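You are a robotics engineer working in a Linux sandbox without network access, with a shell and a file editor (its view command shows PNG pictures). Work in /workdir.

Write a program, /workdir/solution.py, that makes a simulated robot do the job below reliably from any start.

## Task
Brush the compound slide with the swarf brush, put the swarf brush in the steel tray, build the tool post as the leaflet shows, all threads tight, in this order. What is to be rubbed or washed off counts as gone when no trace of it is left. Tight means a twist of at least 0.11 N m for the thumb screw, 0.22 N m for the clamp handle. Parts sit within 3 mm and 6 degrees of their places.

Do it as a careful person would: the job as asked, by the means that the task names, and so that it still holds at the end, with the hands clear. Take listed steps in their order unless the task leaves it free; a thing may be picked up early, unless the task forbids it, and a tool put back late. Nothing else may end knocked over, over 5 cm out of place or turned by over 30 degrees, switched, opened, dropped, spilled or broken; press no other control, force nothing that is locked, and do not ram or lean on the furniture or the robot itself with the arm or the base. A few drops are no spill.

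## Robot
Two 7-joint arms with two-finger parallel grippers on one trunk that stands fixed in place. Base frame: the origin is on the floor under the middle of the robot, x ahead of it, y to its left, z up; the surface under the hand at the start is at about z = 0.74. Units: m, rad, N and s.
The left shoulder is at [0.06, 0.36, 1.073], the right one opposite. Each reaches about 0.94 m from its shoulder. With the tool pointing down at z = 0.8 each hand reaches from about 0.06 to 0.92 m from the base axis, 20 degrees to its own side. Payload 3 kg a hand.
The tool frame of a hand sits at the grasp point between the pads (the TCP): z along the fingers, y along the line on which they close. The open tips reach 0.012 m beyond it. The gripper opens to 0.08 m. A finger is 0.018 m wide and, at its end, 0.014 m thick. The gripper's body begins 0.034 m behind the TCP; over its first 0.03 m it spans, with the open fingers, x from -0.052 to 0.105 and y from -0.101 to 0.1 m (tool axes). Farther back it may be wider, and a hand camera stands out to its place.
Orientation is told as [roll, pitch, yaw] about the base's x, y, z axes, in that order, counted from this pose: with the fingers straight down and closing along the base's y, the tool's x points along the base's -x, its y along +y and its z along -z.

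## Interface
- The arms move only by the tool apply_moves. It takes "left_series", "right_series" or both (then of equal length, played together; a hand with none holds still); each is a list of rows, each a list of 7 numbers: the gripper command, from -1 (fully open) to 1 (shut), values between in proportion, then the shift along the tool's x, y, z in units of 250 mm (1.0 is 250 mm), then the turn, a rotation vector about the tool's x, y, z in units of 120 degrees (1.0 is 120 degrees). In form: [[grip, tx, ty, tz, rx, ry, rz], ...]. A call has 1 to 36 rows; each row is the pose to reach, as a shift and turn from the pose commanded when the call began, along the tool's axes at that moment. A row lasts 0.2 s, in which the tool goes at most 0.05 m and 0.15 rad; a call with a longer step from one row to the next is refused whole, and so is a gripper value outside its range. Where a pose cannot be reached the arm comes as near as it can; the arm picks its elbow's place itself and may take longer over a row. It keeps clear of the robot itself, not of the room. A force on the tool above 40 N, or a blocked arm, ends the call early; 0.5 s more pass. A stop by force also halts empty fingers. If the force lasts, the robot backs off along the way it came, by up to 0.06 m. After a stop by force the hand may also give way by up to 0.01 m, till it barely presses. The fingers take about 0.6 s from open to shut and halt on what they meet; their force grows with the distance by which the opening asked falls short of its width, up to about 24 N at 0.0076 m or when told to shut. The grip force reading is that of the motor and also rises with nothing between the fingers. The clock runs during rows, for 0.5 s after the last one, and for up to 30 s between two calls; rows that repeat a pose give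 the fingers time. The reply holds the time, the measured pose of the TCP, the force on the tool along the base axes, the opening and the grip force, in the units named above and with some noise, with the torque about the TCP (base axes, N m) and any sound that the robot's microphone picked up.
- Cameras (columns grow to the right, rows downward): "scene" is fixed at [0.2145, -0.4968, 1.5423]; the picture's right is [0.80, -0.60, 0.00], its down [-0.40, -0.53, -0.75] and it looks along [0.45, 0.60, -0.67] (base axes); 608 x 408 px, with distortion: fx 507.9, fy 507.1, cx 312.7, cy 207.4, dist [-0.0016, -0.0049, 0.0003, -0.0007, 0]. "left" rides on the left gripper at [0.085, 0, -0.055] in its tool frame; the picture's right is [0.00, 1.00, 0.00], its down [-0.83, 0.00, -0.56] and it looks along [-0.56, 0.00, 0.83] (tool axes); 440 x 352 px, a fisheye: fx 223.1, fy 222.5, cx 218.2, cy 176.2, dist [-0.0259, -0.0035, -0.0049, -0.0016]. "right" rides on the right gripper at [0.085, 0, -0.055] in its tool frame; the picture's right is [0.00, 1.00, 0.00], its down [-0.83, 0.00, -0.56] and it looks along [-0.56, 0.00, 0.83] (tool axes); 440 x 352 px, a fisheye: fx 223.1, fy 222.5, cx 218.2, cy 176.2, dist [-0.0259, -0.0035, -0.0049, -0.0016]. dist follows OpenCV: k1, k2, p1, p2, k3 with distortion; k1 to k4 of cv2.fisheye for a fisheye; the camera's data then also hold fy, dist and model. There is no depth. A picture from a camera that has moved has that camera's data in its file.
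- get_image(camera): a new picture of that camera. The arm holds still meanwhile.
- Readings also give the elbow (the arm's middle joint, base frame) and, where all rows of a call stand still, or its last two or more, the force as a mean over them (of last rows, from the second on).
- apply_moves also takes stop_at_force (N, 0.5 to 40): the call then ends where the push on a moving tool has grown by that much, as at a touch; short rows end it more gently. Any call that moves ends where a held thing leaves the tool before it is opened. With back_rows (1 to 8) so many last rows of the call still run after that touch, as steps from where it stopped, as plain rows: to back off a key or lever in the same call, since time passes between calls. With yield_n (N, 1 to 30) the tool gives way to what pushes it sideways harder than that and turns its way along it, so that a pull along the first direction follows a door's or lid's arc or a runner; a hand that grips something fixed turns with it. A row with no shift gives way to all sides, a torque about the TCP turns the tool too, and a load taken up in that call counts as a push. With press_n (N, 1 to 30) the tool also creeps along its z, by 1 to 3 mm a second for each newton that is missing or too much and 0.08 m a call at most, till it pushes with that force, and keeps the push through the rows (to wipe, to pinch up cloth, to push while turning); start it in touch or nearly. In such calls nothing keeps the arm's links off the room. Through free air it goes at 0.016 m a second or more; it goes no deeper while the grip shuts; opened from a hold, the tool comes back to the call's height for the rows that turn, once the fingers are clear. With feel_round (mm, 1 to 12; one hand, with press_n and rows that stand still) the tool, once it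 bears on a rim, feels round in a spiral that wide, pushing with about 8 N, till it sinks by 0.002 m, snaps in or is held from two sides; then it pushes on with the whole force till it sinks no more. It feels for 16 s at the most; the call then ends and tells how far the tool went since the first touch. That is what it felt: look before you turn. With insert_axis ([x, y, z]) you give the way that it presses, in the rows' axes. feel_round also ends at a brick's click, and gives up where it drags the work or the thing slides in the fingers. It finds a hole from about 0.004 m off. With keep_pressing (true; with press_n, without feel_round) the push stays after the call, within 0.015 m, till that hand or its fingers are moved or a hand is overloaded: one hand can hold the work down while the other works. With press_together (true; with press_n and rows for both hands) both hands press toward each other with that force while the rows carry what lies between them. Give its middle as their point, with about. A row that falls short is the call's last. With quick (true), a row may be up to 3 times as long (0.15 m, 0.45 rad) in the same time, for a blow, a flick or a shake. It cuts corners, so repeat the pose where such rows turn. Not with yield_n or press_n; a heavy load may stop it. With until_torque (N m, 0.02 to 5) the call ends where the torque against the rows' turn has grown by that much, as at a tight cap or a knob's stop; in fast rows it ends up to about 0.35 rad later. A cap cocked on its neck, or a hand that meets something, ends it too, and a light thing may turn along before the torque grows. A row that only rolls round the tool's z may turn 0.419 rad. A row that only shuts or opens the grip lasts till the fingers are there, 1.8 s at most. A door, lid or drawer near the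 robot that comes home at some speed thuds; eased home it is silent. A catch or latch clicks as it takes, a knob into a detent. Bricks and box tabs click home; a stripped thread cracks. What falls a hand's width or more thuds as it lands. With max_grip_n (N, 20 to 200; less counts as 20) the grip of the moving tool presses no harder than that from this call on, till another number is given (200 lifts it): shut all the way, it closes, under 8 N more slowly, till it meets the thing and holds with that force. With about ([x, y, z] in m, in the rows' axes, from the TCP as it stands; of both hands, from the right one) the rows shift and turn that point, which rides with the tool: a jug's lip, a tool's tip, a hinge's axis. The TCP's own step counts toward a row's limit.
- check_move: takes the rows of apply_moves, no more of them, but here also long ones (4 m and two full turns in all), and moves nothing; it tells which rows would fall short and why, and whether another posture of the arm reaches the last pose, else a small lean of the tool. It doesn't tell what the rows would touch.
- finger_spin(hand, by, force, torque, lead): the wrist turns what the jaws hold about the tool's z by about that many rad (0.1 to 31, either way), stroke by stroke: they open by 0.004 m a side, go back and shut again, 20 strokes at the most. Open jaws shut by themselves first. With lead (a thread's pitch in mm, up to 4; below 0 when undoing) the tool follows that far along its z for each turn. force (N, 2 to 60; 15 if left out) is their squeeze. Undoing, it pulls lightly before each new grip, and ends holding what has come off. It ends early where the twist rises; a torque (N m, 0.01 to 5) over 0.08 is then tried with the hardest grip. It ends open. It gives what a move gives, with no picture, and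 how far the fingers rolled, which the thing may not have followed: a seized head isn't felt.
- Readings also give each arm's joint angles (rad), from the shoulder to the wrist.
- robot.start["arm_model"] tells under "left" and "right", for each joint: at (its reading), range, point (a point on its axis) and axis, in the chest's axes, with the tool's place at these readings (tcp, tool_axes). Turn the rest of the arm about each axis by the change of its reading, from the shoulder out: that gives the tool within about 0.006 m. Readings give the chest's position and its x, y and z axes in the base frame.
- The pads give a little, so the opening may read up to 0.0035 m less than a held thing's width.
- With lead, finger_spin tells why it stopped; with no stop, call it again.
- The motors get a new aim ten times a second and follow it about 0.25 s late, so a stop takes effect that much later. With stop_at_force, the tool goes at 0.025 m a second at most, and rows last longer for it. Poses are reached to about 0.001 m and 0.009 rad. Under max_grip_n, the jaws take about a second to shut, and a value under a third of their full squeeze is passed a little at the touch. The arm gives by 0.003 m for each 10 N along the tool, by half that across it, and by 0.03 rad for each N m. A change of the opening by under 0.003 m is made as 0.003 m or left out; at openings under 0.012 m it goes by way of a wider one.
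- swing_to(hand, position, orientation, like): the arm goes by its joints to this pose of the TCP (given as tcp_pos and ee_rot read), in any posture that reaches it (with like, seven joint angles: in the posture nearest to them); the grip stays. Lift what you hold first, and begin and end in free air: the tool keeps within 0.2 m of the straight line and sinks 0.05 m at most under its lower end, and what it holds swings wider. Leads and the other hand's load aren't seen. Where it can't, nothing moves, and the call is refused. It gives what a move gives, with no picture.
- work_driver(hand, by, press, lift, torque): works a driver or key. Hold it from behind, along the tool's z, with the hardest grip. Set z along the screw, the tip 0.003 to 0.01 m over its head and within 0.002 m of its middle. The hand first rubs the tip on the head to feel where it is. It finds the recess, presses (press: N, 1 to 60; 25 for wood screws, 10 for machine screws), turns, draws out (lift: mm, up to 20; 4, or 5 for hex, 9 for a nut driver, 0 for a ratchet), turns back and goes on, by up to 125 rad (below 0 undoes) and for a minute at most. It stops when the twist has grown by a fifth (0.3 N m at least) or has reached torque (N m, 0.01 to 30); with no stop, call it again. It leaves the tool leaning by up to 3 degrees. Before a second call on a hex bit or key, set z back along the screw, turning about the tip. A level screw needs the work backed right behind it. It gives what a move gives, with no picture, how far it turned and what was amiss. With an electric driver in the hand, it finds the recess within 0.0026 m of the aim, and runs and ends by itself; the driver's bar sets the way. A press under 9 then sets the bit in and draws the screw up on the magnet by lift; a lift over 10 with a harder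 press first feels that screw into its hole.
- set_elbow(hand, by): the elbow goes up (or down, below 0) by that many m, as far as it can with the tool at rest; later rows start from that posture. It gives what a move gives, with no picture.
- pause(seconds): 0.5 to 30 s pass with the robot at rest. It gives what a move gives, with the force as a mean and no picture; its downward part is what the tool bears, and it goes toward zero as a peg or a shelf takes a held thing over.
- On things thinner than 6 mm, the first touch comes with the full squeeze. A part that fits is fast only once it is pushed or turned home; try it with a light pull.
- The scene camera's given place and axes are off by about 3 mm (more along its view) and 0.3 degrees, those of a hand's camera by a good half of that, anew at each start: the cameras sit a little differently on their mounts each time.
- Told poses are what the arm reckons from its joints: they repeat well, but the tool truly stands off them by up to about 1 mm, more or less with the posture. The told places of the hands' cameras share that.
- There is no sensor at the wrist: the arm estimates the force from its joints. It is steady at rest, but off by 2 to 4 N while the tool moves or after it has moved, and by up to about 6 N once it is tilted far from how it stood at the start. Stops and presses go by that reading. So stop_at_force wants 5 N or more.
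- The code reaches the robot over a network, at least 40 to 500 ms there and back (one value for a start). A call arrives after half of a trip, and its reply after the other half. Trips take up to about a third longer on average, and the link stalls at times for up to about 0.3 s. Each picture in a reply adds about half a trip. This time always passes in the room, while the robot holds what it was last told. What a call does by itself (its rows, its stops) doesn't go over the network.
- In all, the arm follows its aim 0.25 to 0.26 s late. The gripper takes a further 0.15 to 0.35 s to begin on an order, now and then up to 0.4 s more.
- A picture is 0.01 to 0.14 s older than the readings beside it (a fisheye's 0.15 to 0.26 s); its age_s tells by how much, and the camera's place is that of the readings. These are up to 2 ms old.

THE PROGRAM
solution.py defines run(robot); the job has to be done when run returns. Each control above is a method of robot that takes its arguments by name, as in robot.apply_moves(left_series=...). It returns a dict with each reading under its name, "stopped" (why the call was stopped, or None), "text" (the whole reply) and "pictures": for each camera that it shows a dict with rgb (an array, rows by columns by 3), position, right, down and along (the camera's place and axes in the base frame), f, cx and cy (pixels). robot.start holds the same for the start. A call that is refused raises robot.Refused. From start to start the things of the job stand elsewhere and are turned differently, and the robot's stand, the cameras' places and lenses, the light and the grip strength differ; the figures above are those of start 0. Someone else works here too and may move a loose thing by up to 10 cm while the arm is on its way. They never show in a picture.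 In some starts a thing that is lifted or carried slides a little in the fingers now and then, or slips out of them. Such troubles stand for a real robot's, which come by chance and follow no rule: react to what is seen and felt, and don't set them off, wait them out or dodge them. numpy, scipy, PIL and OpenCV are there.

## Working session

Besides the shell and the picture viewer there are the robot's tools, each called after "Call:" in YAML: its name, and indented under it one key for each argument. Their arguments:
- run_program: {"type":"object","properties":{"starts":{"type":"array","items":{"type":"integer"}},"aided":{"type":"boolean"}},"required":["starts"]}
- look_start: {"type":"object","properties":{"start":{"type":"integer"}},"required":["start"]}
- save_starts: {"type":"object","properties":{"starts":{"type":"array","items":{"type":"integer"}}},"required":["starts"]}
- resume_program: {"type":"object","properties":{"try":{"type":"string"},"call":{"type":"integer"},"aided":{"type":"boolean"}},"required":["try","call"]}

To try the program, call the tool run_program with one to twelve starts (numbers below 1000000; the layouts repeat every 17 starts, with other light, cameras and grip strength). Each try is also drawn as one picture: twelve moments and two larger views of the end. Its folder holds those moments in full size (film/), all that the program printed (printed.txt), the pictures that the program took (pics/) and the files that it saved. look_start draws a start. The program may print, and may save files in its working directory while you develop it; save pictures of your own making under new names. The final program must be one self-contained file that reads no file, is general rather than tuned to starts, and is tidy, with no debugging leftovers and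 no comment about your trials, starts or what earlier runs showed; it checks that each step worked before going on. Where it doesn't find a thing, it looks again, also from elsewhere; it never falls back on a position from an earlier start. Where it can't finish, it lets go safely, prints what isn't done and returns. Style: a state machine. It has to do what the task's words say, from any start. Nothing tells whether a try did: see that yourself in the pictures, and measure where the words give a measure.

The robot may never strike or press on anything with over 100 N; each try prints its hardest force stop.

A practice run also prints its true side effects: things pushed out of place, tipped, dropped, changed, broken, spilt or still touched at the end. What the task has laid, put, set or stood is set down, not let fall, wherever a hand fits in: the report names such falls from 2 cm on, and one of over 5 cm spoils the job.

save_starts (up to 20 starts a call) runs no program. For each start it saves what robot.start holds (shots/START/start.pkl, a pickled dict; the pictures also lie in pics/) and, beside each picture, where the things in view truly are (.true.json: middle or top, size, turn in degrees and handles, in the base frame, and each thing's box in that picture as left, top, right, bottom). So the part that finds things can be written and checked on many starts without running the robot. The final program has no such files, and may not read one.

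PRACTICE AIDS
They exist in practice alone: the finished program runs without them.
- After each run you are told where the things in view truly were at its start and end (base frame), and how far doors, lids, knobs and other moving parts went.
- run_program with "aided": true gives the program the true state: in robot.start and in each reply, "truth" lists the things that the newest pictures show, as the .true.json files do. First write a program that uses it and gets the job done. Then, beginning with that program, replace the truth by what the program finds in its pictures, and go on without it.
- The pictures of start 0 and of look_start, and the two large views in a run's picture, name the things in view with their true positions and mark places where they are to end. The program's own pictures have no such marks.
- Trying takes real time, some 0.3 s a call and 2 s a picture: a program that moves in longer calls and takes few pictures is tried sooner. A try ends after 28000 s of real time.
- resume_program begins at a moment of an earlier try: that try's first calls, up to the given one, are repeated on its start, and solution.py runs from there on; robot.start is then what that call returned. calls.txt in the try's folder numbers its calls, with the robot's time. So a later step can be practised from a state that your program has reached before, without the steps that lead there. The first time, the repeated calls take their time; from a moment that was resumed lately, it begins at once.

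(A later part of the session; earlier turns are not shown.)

```bash
cd /workdir; ls; wc -l src/*.py tools/*
```

```text
data
pics
runs
shots
solution.py
src
start0
tools
view
    207 src/a_geometry.py
    118 src/b_things.py
    148 src/c_camera.py
     84 src/d_fit.py
     14 src/e_hand.py
    196 src/f_find.py
      0 tools/__pycache__
     48 tools/cam.py
     74 tools/dev.py
     11 tools/ex.py
      1 tools/lg.sh
     40 tools/meas.py
     55 tools/mv.py
     14 tools/show.py
      4 tools/sw.py
     16 tools/truth.py
   1030 total
```

```bash
cd /workdir; cat src/a_geometry.py src/b_things.py
```

```text
"""Brush the compound slide, put the brush in the tray and build the four-way tool post.

Lengths are in mm and angles in degrees, except where they pass to or from the robot.
A pose is a 4 x 4 matrix; most helpers also take stacks of poses.
"""
import itertools
from dataclasses import dataclass, field
from functools import cached_property

import cv2
import numpy as np
from scipy import ndimage
from scipy.spatial.transform import Rotation

inv = np.linalg.inv
norm = np.linalg.norm
UP = np.array([0.0, 0.0, 1.0])


class Setback(Exception):
    """A step did not work out; looking again and trying anew may help."""


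# ---------------------------------------------------------------- geometry

def shift(x=0.0, y=0.0, z=0.0):
    pose = np.eye(4)
    pose[:3, 3] = x, y, z
    return pose


def spin(vector):
    """The pose that turns by a rotation vector in radians."""
    pose = np.eye(4)
    pose[:3, :3] = Rotation.from_rotvec(vector).as_matrix()
    return pose


def turn(axis, degrees):
    return spin(np.eye(3)['xyz'.index(axis)] * np.radians(degrees))


def apply(pose, points):
    return np.asarray(points, float) @ np.swapaxes(pose[..., :3, :3], -1, -2) + pose[..., None, :3, 3]


def point_in(pose, point):
    return pose[..., :3, :3] @ np.asarray(point, float) + pose[..., :3, 3]


def nudged(pose, step):
    """The pose shifted by step[:3] and turned about its own origin by step[3:] (radians)."""
    result = spin(step[3:]) @ pose
    result[:3, 3] = pose[:3, 3] + step[:3]
    return result


def step_between(start, end):
    return np.r_[end[:3, 3] - start[:3, 3], Rotation.from_matrix(end[:3, :3] @ start[:3, :3].T).as_rotvec()]


def unit(vectors):
    return vectors / (norm(vectors, axis=-1, keepdims=True) + 1e-12)


def angle_between(first, second):
    return np.degrees(np.arccos(np.clip(np.sum(unit(first) * unit(second), -1), -1, 1)))


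def heading(pose):
    return np.degrees(np.arctan2(pose[1, 0], pose[0, 0]))


def ticks(half, spacing):
    """Evenly spread middles of the pieces of [-half, half]."""
    count = max(1, round(2 * half / spacing))
    return (np.arange(count) + 0.5) * 2 * half / count - half


def circle(radius, spacing):
    angles = ticks(np.pi, min(spacing / radius, 0.55))
    return np.stack([np.cos(angles), np.sin(angles), 0 * angles], 1)


# ---------------------------------------------------------------- shapes

@dataclass
class Shape:
    """A block, a rod along its z or a ball, with round holes (x, y, radius) through its z faces."""
    form: str
    pose: np.ndarray
    half: np.ndarray
    look: str
    holes: tuple = ()

    def moved(self, pose):
        return Shape(self.form, pose @ self.pose, self.half, self.look, self.holes)

    def corners(self):
        return apply(self.pose, np.array(list(itertools.product((-1, 1), repeat=3))) * self.half)

    def creases(self, spacing):
        """Rows of point, tangent and the two face normals along the sharp edges."""
        rows, axes = [], np.eye(3)
        if self.form == 'block':
            for i, a, b in itertools.product(range(3), (-1, 1), (-1, 1)):
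                first, second = a * axes[i - 1], b * axes[i - 2]
                rows += [((first + second) * self.half + t * axes[i], axes[i], first, second)
                         for t in ticks(self.half[i], spacing)]
        for face in (UP, -UP):
            if self.form == 'rod':
                rows += [((out + face) * self.half, np.cross(UP, out), out, face)
                         for out in circle(self.half[0], spacing)]
            for x, y, radius in self.holes:
                rows += [((x, y, 0) + out * radius + face * self.half, np.cross(UP, out), face, face)
                         for out in circle(radius, spacing)]
        return self._placed(np.reshape(rows, (-1, 4, 3)))

    def limbs(self, eye, spacing):
        """Rows like those of creases where a round surface turns away from the eye."""
        eye, radius = point_in(inv(self.pose), eye), self.half[0]
        toward = eye * (1, 1, self.form == 'ball')
        if self.form == 'block' or norm(toward) <= radius:
            return np.zeros((0, 4, 3))
        cosine, toward = radius / norm(toward), unit(toward)
        side = unit(np.cross(toward + (1e-6, 0, 0), UP))
        if self.form == 'rod':
            outs = cosine * toward + np.sqrt(1 - cosine ** 2) * np.array([side, -side])
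            rows = [(out * radius + t * UP, UP, out + toward, out - toward)
                    for out in outs for t in ticks(self.half[2], spacing)]
        else:
            ring = circle(radius, spacing) @ [side, np.cross(toward, side), toward]
            rows = [(out * radius, np.cross(toward, out), out + toward, out - toward)
                    for out in cosine * toward + np.sqrt(1 - cosine ** 2) * ring]
        return self._placed(np.array(rows))

    def skin(self, spacing):
        """Rows of point and normal all over the surface; a normal is as long as its patch is large."""
        rows, axes, (radius, _, height) = [], np.eye(3), self.half
        if self.form == 'ball':
            rings = [(np.sqrt(1 - z * z), z) for z in ticks(1, spacing / radius)]
            outs = [out * wide + z * UP for wide, z in rings for out in circle(radius, spacing)]
            rows = [(out * radius, out * 4 * np.pi * radius ** 2 / len(outs)) for out in outs]
        elif self.form == 'rod':
            spots = list(itertools.product(circle(radius, spacing), ticks(height, spacing)))
            rows = [(out * radius + z * UP, out * 4 * np.pi * radius * height / len(spots)) for out, z in spots]
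        for i in {'block': (0, 1, 2), 'rod': (2,), 'ball': ()}[self.form]:
            spots = list(itertools.product(ticks(self.half[i - 2], spacing), ticks(self.half[i - 1], spacing)))
            area = 4 * self.half[i - 1] * self.half[i - 2] / len(spots)
            for (u, v), sign in itertools.product(spots, (-1, 1)):
                open_here = i == 2 and any(np.hypot(u - x, v - y) < hole for x, y, hole in self.holes)
                if not open_here and (self.form == 'block' or np.hypot(u, v) < radius):
                    rows.append((u * axes[i - 2] + v * axes[i - 1] + sign * axes[i] * self.half, sign * area * axes[i]))
        return self._placed(np.reshape(rows, (-1, 2, 3)))

    def _placed(self, rows):
        rows = rows @ self.pose[:3, :3].T
        rows[:, 0] += self.pose[:3, 3]
        return rows

    def span(self, origins, directions):
        """How far along each ray the shape begins and ends; it is missed where the end comes first."""
        start = (origins - self.pose[:3, 3]) @ self.pose[:3, :3]
        way = directions @ self.pose[:3, :3] + 1e-9
        near, far = -np.inf, np.inf
        for i in {'block': (0, 1, 2), 'rod': (2,), 'ball': ()}[self.form]:
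            middle, width = -start[..., i] / way[..., i], np.abs(self.half[i] / way[..., i])
            near, far = np.maximum(near, middle - width), np.minimum(far, middle + width)
        if self.form != 'block':
            curved = np.array([1.0, 1.0, self.form == 'ball'])
            a, b, c = (way * way) @ curved, (way * start) @ curved, (start * start) @ curved - self.half[0] ** 2
            square = b * b - a * c
            width = np.where(square > 0, np.sqrt(np.abs(square)), -np.inf)
            near, far = np.maximum(near, (-b - width) / a), np.minimum(far, (-b + width) / a)
        return near, far

    def distance(self, points):
        """Distance from the surface, below zero inside."""
        local = np.abs((points - self.pose[:3, 3]) @ self.pose[:3, :3])
        if self.form == 'ball':
            return norm(local, axis=-1) - self.half[0]
        beyond = local - self.half
        if self.form == 'rod':
            beyond = np.stack([np.hypot(local[..., 0], local[..., 1]) - self.half[0], beyond[..., 2]], -1)
        return norm(np.maximum(beyond, 0), axis=-1) + np.minimum(beyond.max(-1), 0)


def block(xs, ys, zs, look, holes=()):
    limits = np.array([xs, ys, zs], float)
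    middle = limits.mean(1)
    holes = tuple((x - middle[0], y - middle[1], radius) for x, y, radius in holes)
    return Shape('block', shift(*middle), np.abs(limits[:, 1] - middle), look, holes)


def rod(start, end, radius, look, bore=0.0):
    start, end = np.array(start, float), np.array(end, float)
    pose = shift(*(start + end) / 2)
    pose[:3, :3] = Rotation.align_vectors([end - start], [UP])[0].as_matrix()
    return Shape('rod', pose, np.array([radius, radius, norm(end - start) / 2]), look, ((0, 0, bore),) if bore else ())


def post(zs, radius, look, bore=0.0, at=(0, 0)):
    return rod((*at, zs[0]), (*at, zs[1]), radius, look, bore)


def ball(middle, radius, look):
    return Shape('ball', shift(*middle), np.full(3, float(radius)), look)


# ---------------------------------------------------------------- the things of the job

@dataclass(eq=False)
class Kind:
    """The build of one sort of thing, in its own frame: z up when it stands as it is meant to.

    It rests on a flat top at the tilts in rests, and may be met at those in leans; a tilt is about y, or a
    pair about y and x. It looks the same again after a turn of repeat about z, which is 0 for round things.
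    """
    name: str
    shapes: list
    spacing: float = 3.0
    rests: tuple = (0,)
    leans: tuple = ()
    repeat: float = 360

    @cached_property
    def creases(self):
        return np.concatenate([shape.creases(self.spacing) for shape in self.shapes])

    @cached_property
    def skin(self):
        """Surface points, their normals and the look at each."""
        patches = [shape.skin(self.spacing) for shape in self.shapes]
        looks = np.repeat([shape.look for shape in self.shapes], [len(rows) for rows in patches])
        points, normals = np.concatenate(patches).transpose(1, 0, 2)
        bare = np.min([shape.distance(points + 0.3 * unit(normals)) for shape in self.shapes], 0) > 0
        return points[bare], normals[bare], looks[bare]

    @cached_property
    def radius(self):
        return max(norm(shape.corners(), axis=1).max() for shape in self.shapes)


@dataclass(eq=False)
class Thing:
    kind: Kind
    pose: np.ndarray

    @property
    def place(self):
        return self.pose[:3, 3]

    def shapes(self):
        return [shape.moved(self.pose) for shape in self.kind.shapes]

    def outline(self, eye):
        """Rows of point, tangent and two normals along all lines that may show as edges."""
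        eye = point_in(inv(self.pose), eye)
        rows = np.concatenate([self.kind.creases] + [s.limbs(eye, self.kind.spacing) for s in self.kind.shapes])
        rows = rows @ self.pose[:3, :3].T
        rows[:, 0] += self.place
        return rows


def board_shapes():
    shapes = [block((-140, 140), (-360, 360), (-15, 0), 'board'),
              block((-99, -71), (-125.6, 34.4), (0, 15.5), 'fixture', [(*at, 4.1) for at in RACK_HOLES]),
              block((-99, -71), (-169.6, -141.6), (0, 7.5), 'fixture', [(*PIN_STAND, 4.2)]),
              post((0, 9), 5.7, 'fixture', at=HANDLE_PEG)]
    shapes += [post((0, 8), 5.1, 'fixture', at=at) for at in PEGS]
    for x, y in itertools.product((-1, 1), repeat=2):
        shapes += [block((25 + 14 * x, 25 + 44 * x), (-10.3 + 74 * y, -10.3 + 84 * y), (0, 5.5), 'fixture'),
                   block((25 + 34 * x, 25 + 44 * x), (-10.3 + 54 * y, -10.3 + 74 * y), (0, 5.5), 'fixture')]
    for (x, y), along in itertools.product(((35, 231.5), (40, -200.3)), (-25, 25)):
        shapes.append(block((x + along - 4, x + along + 4), (y - 13, y + 13), (0, 7), 'fixture'))
    return shapes + [block((-105.5, -64.5), (y - 4, y + 4), (0, 6), 'fixture') for y in (122, 227)]


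def turning_tool(colour):
    return Kind(f'{colour} tool', [block((-52, 44), (-6, 6), (-6, 6), colour),
                                   block((44, 56), (-5, 6), (-6, 6), 'tip')], 4)


RACK_HOLES = [(-85, 20.4), (-85, -23.6), (-85, -67.6), (-85, -111.6)]
PIN_STAND = (-85, -155.6)
PEGS = [(-85, -205.6), (-85, -257.8), (-85, -312.6)]
HANDLE_PEG = (21.3, -275.2)
PIN_HOLE = (-19, -19)
SCREW_HOLES = [(22.5, 22.5), (-22.5, -22.5), (22.5, -22.5), (-22.5, 22.5)]

TABLE = Kind('table', [block((-200, 400), (-800, 800), (-50, -15), 'table')], 50)
LEAFLET = Kind('leaflet', [block((0, 2), (-210, 210), (0, 297), 'paper').moved(turn('y', 30))], 12)
BOARD = Kind('board', board_shapes(), 7)
TRAY = Kind('tray', [block((-136, 136), (-37, 37), (0, 4), 'tray')]
            + [block((-130, 130), (34 * side, 37 * side), (4, 18), 'tray') for side in (-1, 1)]
            + [block((133 * side, 136 * side), (-31, 31), (4, 18), 'tray') for side in (-1, 1)], 8, repeat=180)
SLIDE = Kind('compound slide', [
    block((-105, 45), (-35, 35), (-13, 0), 'slide', [(*PIN_HOLE, 4.2)]),
    block((-105, 45), (-31.5, 31.5), (-26, -13), 'dark'),
    post((0, 70.5), 6, 'chrome'),
    rod((-105, 0, -12), (-121.5, 0, -12), 12, 'chrome'),
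    block((-135, -129), (-29, 29), (-16.5, -7.5), 'chrome'),
    rod((-135, 22.3, -12), (-165, 22.3, -12), 4, 'chrome')], 5)
BRUSH = Kind('swarf brush', [
    block((-100, 0), (-10, 10), (-6, 6), 'green'),
    block((0, 18), (-19, 19), (-6, 6), 'green'),
    block((18, 46), (-19.5, 19.5), (-7, 7), 'ferrule'),
    block((46, 100), (-19, 19), (-6, 6), 'bristle')], 5)
PIN = Kind('index pin', [post((-10.5, 10.5), 4, 'chrome')], 2, (0, 90), (45,), 0)
SLEEVE = Kind('centre sleeve', [post((-21, 21), 10, 'brass', 6.5)], 3, (0, 90), (25, 65), 0)
TURRET = Kind('tool turret', [
    block((-29, 29), (-29, 29), (7, 21), 'dark', [(0, 0, 10.5)] + [(*at, 4) for at in SCREW_HOLES]),
    block((-15, 15), (-15, 15), (-10, 7), 'dark'),
    block((-29, 29), (-29, 29), (-21, -10), 'dark', [(0, 0, 10.5)] + [(x * 19, y * 19, 4.2) for x in (-1, 1) for y in (-1, 1)])],
    4, (0,), (15,), 90)
RED_TOOL, BLUE_TOOL = turning_tool('red'), turning_tool('blue')
SCREW = Kind('thumb screw', [post((-6, 6), 9, 'chrome'), post((-36, -6), 3.5, 'dark')],
             2.5, (0, 79.6, 180), (50, 65, 95, 110), 0)
WASHER = Kind('thrust washer', [post((-2, 2), 13, 'brass', 6.5)], 2.5, (0,), (25, 50), 0)
COLLAR = Kind('spacing collar', [post((-7, 7), 12, 'chrome', 6.5)], 2.5, (0, 90), (22, 45, 68), 0)
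HANDLE = Kind('clamp handle', [
    post((-18, 18), 13.5, 'dark'),
    rod((12, 0, 11), (62, 0, 24), 4, 'chrome'),
    ball((70, 0, 26), 9.5, 'dark')], 3, (), (5, 40, (0, 90), (0, -90)))
REVERSIBLE = (PIN, SLEEVE, WASHER, COLLAR)
```

```bash
cd /workdir; cat src/c_camera.py src/d_fit.py src/e_hand.py
```

```text
# ---------------------------------------------------------------- cameras

# Log brightness, blue over red and green over both, all as against the board: mean and spread.
COLOUR_AXES = np.float32([[1 / 3, -1, -0.5], [1 / 3, 0, 1], [1 / 3, 1, -0.5]])
LOOKS = {
    'board': ((0.0, 0.0, 0.0), (0.2, 0.04, 0.012)),
    'table': ((-0.46, 0.09, -0.07), (0.17, 0.08, 0.014)),
    'fixture': ((-0.55, -0.17, -0.025), (0.4, 0.13, 0.03)),
    'hand': ((-0.3, 0.3, -0.07), (0.6, 0.2, 0.05)),
    'paper': ((0.25, 0.38, -0.06), (0.3, 0.08, 0.03)),
    'tray': ((-0.5, 0.4, -0.05), (0.3, 0.07, 0.02)),
    'slide': ((-0.05, 0.39, -0.06), (0.4, 0.06, 0.02)),
    'chrome': ((0.0, 0.25, -0.06), (0.4, 0.16, 0.035)),
    'dark': ((-0.9, 0.22, -0.05), (0.45, 0.14, 0.035)),
    'brass': ((-0.55, -0.5, 0.12), (0.5, 0.25, 0.07)),
    'bristle': ((-1.2, 0.15, -0.04), (0.35, 0.12, 0.03)),
    'ferrule': ((-0.55, -0.11, 0.04), (0.25, 0.12, 0.03)),
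    'green': ((-0.6, 0.4, 0.36), (0.3, 0.14, 0.14)),
    'red': ((-0.55, -0.5, -0.38), (0.35, 0.2, 0.1)),
    'blue': ((-0.45, 0.95, -0.16), (0.35, 0.25, 0.04)),
    'tip': ((-0.35, -0.05, 0.02), (0.45, 0.25, 0.07)),
}


def likelihood(colours, means, spreads):
    """Log likelihood of the colours under a long-tailed law, and their squared misfit."""
    misfit = ((colours - means) / spreads) ** 2 @ np.ones(3, np.float32)
    return -np.log(spreads) @ np.ones(3, np.float32) - 3.5 * np.log1p(misfit / 4), misfit


class Lens:
    """A hand's fisheye camera, and how it truly sits on its mount."""

    def __init__(self, picture):
        self.focus = np.array([picture['f'], picture['fy']])
        self.centre = np.array([picture['cx'], picture['cy']])
        self.bend = np.r_[np.array(picture['dist'])[::-1], 1]
        self.pose = np.eye(4)
        height, width = picture['rgb'].shape[:2]
        flat = (np.dstack(np.meshgrid(np.arange(width), np.arange(height))) - self.centre) / self.focus
        angles = np.linspace(0, 1.25, 200)
        off = np.interp(norm(flat, axis=-1, keepdims=True), angles * np.polyval(self.bend, angles ** 2), angles)
        self.rays = np.dstack([unit(flat) * np.sin(off), np.cos(off)])
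        self.usable = off[..., 0] < 0.98

    def project(self, points):
        aside = np.hypot(points[..., :1], points[..., 1:2]) + 1e-9
        off = np.minimum(np.arctan2(aside, points[..., 2:]), 1.3)
        return points[..., :2] * (off * np.polyval(self.bend, off * off) / aside) * self.focus + self.centre


def sample(image, pixels, outside=0.0):
    """The image's values at pixel places of any shape, interpolated."""
    flat = np.ascontiguousarray(pixels, np.float32).reshape(-1, 2)
    padded = np.zeros((len(flat) // 1024 + 1, 1024, 2), np.float32)
    padded.reshape(-1, 2)[:len(flat)] = flat
    values = cv2.remap(image, padded, None, cv2.INTER_LINEAR, borderValue=(outside,) * 3)
    return values.reshape(-1, *image.shape[2:])[:len(flat)].reshape(pixels.shape[:-1] + image.shape[2:])


class View:
    """One picture of a hand's camera; hand is the gripper as it stood, which hides part of the room."""

    def __init__(self, picture, lens, hand):
        self.lens, self.hand = lens, hand
        self.told = shift(*np.array(picture['position']) * 1000)
        self.told[:3, :3] = Rotation.from_matrix(np.array([picture[k] for k in ('right', 'down', 'along')]).T).as_matrix()
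        self.rgb = cv2.GaussianBlur(picture['rgb'].astype(np.float32), (0, 0), 0.6)

    @property
    def pose(self):
        return self.told @ self.lens.pose

    @property
    def eye(self):
        return self.pose[:3, 3]

    def project(self, points):
        pose = self.pose
        return self.lens.project((points - pose[:3, 3]) @ pose[:3, :3])

    def gradients(self, points):
        """How the pixel of each point moves with its x, y and z: shape (..., 3, 2)."""
        return (self.project(points[..., None, :] + 0.1 * np.eye(3)) - self.project(points)[..., None, :]) / 0.1

    def shows(self, points, things):
        """Which points lie in the picture with none of the things in front of them."""
        shown = sample(self.lens.usable.astype(np.float32), self.project(points)) > 0.99
        if not shown.any():
            return shown
        reach = norm(self.eye - points, axis=1)
        ways = (self.eye - points) / reach[:, None]
        for shape in (shape for thing in [self.hand, *things] for shape in thing.shapes()):
            toward = shape.pose[:3, 3] - self.eye
            close = shown & (toward @ toward - (ways @ toward) ** 2 < shape.half @ shape.half)
            if close.any():
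                near, far = shape.span(points[close], ways[close])
                shown[close] = ~((near < far) & (far > 0) & (near < reach[close] - 20))
        return shown

    def expect(self, things):
        """Take note of what the known things should look like here, so that anything else stands out."""
        self.depth = np.where(self.lens.usable, 1e4, 0).astype(np.float32)
        looks = np.full(self.depth.shape, len(LOOKS))
        eye, rays = self.eye, self.lens.rays @ self.pose[:3, :3].T
        for shape in (shape for thing in [self.hand, *things] for shape in thing.shapes()):
            toward = shape.pose[:3, 3] - eye
            beside = toward @ toward - shape.half @ shape.half
            close = np.nonzero(rays @ toward > (np.sqrt(beside) if beside > 0 else -np.inf))
            near, far = shape.span(eye, rays[close])
            hit = (near < far) & (near > 0) & (near < self.depth[close])
            close = close[0][hit], close[1][hit]
            self.depth[close], looks[close] = near[hit], list(LOOKS).index(shape.look)
        colours = np.log(self.rgb + 10) @ COLOUR_AXES
        means, spreads = np.array([*LOOKS.values(), LOOKS['hand']], np.float32)[looks].transpose(2, 0, 1, 3)
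        wood = np.isin(looks, [list(LOOKS).index(look) for look in ('board', 'table')])
        reference = (looks == list(LOOKS).index('board')) & (self.depth < 450)
        reference = reference if reference.sum() > 3000 else wood if wood.any() else self.lens.usable
        self.colours = colours - np.median((colours - means)[reference], 0)
        for look in ('board', 'table'):
            here = looks == list(LOOKS).index(look)
            off = self.colours - means
            plain = (here & (norm(off / spreads, axis=2) < 3.5)).astype(np.float32)
            local = cv2.blur(off * plain[..., None], (25, 25)) / (cv2.blur(plain, (25, 25))[..., None] + 0.03)
            means[here] += local[here]
            spreads[here] *= np.float32([0.8, 0.9 if look == 'board' else 0.55, 0.9])
        self.expected = likelihood(self.colours, means, spreads)[0]
        self.telling = (ndimage.maximum_filter(looks, 4) == ndimage.minimum_filter(looks, 4)) & (looks < len(LOOKS))
        self.evidences = {}

    def evidence(self, look):
        """Per pixel, from -1 to 1: does it show this look rather than what was expected?"""
        if look not in self.evidences:
            likely, misfit = likelihood(self.colours, *np.float32(LOOKS[look]))
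            value = np.clip(np.minimum((likely - self.expected) / 2.5, 1.3 - misfit / 7), -1, 1)
            self.evidences[look] = np.where(self.telling, value, 0.4 * value).astype(np.float32)
        return self.evidences[look]

    def testify(self, points, looks):
        """The evidence for these looks at these points (a look per column), and whether they are in sight."""
        pixels = self.project(points)
        in_sight = sample(self.depth, pixels) > norm(points - self.eye, axis=-1) - 6
        values = np.zeros(in_sight.shape, np.float32)
        for look in np.unique(looks):
            values[..., looks == look] = sample(self.evidence(look), pixels[..., looks == look, :])
        return values * in_sight, in_sight


# ---------------------------------------------------------------- fitting models to pictures

@dataclass
class Edges:
    """Points of a thing's outline in one view, with the picture's edges found across each."""
    points: np.ndarray
    slopes: np.ndarray
    offsets: np.ndarray
    strengths: np.ndarray

    def match(self, moved, width):
        """For an outline moved by so many pixels: where the edges near it lie, and how sure that is."""
        weights = self.strengths * np.exp(-0.5 * ((self.offsets - moved[:, None]) / width) ** 2)
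        total = weights.sum(1) + 1e-9
        return (weights * self.offsets).sum(1) / total, total / (total + 0.5)


def find_edges(view, thing, things, reach):
    points, tangents, first, second = thing.outline(view.eye).transpose(1, 0, 2)
    facing = np.array([np.sum(normal * (view.eye - points), 1) > 0 for normal in (first, second)])
    outward = unit(first + second)
    keep = facing.any(0)
    keep[keep] = view.shows((points + 0.4 * outward)[keep], things)
    points, tangents, outward = points[keep], tangents[keep], outward[keep]
    gradients = view.gradients(points)
    along = np.einsum('ni,nij->nj', tangents, gradients)
    across = unit(along[:, ::-1] * (1, -1))
    across *= np.where(np.einsum('ni,nij,nj->n', outward, gradients, across) < 0, -1, 1)[:, None]
    steps = np.arange(-reach - 1.0, reach + 1.1, 0.5)
    lines = view.project(points)[:, None] + steps[:, None] * across[:, None]
    profile = sum(sample(view.rgb, lines + side * unit(along)[:, None]) for side in (-0.8, 0.8))
    level = profile.mean((1, 2))[:, None] + 100
    rise = norm(profile[:, 2:] - profile[:, :-2], axis=2) / level
    before, peak, after = rise[:, :-2], rise[:, 1:-1], rise[:, 2:]
    offsets = steps[2:-2] + 0.25 * np.clip((after - before) / np.maximum(2 * peak - before - after, 1e-6), -1, 1)
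    strengths = (peak > before) * (peak >= after) * peak ** 2 / (peak ** 2 + 0.08 ** 2)
    strengths *= np.minimum(norm(along, axis=1) / 0.5, 1)[:, None]
    return Edges(points, np.einsum('nij,nj->ni', gradients, across), offsets, strengths)


FREE = np.array([8, 8, 8, 0.3, 0.3, 0.3])
LEVEL = np.array([8, 8, 0.05, 0.001, 0.001, 0.3])
MOUNT = np.array([1.5, 1.5, 1.5, 0.005, 0.005, 0.005])


def fit(slack, views, others, reaches=(5, 3, 2)):
    """Move things and lenses until outlines lie on the pictures' edges.

    slack gives for each how far it is likely off: three shifts and three turns, or a 6 x 6 covariance.
    Returns the share of the outlines that has found an edge.
    """
    movers = list(slack)
    slots = {mover: slice(6 * i, 6 * i + 6) for i, mover in enumerate(movers)}
    anchors = {mover: mover.pose if isinstance(mover, Thing) else np.eye(4) for mover in movers}
    things = [mover for mover in movers if isinstance(mover, Thing)]
    scene = things + [thing for thing in others if thing not in slack]
    stiffness = np.zeros((6 * len(movers),) * 2)
    for mover, spread in slack.items():
        stiffness[slots[mover], slots[mover]] = inv(np.diag(spread ** 2) if spread.ndim == 1 else spread)
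    for reach in reaches:
        found, blocks = [], []
        for view, thing in itertools.product(views, things):
            edges = find_edges(view, thing, scene, reach)
            rows = np.zeros((len(edges.points), len(stiffness)))
            rows[:, slots[thing]] = np.c_[edges.slopes, np.cross(edges.points - thing.place, edges.slopes)]
            if view.lens in slack:
                axes, turning = view.told[:3, :3], np.cross(edges.points - view.eye, edges.slopes)
                rows[:, slots[view.lens]] = -np.c_[edges.slopes @ axes, turning @ axes]
            found.append(edges)
            blocks.append(rows)
        edges = Edges(*(np.concatenate([getattr(e, name) for e in found]) for name in Edges.__annotations__))
        rows, step = np.concatenate(blocks), np.zeros(len(stiffness))
        if not len(rows):
            return 0.0
        strayed = np.concatenate([step_between(anchors[mover], mover.pose) for mover in movers])
        for width in np.geomspace(0.6 * reach, max(0.2 * reach, 0.6), 10):
            targets, sureness = edges.match(rows @ step, width)
            weighted = rows.T * sureness / 4
            step = np.linalg.solve(weighted @ rows + stiffness, weighted @ targets - stiffness @ strayed)
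        for mover in movers:
            mover.pose = nudged(mover.pose, step[slots[mover]])
    return 1.5 * edges.match(rows @ step, 0.7)[1].mean()


# ---------------------------------------------------------------- the gripper

def hand_kind(opening):
    """The gripper in its tool frame, with the fingers so far apart."""
    shapes = [block((-20.5, 20.5), (-101, 101), (-107, -34), 'hand'),
              block((-52, -20), (-15, 15), (-78, -45), 'hand')]
    for side in (-1, 1):
        inner = opening / 2
        slant = block((-9, 9), (-6, 6), (-15, 15), 'hand').moved(shift(0, side * (inner + 14), -14) @ turn('x', 35 * side))
        shapes += [block((-9, 9), (side * inner, side * (inner + 14)), (-9, 12.2), 'hand'), slant,
                   block((-10, 10), (side * (inner + 10), side * (inner + 27)), (-34, -24), 'hand')]
    return Kind('hand', shapes, 4)
```

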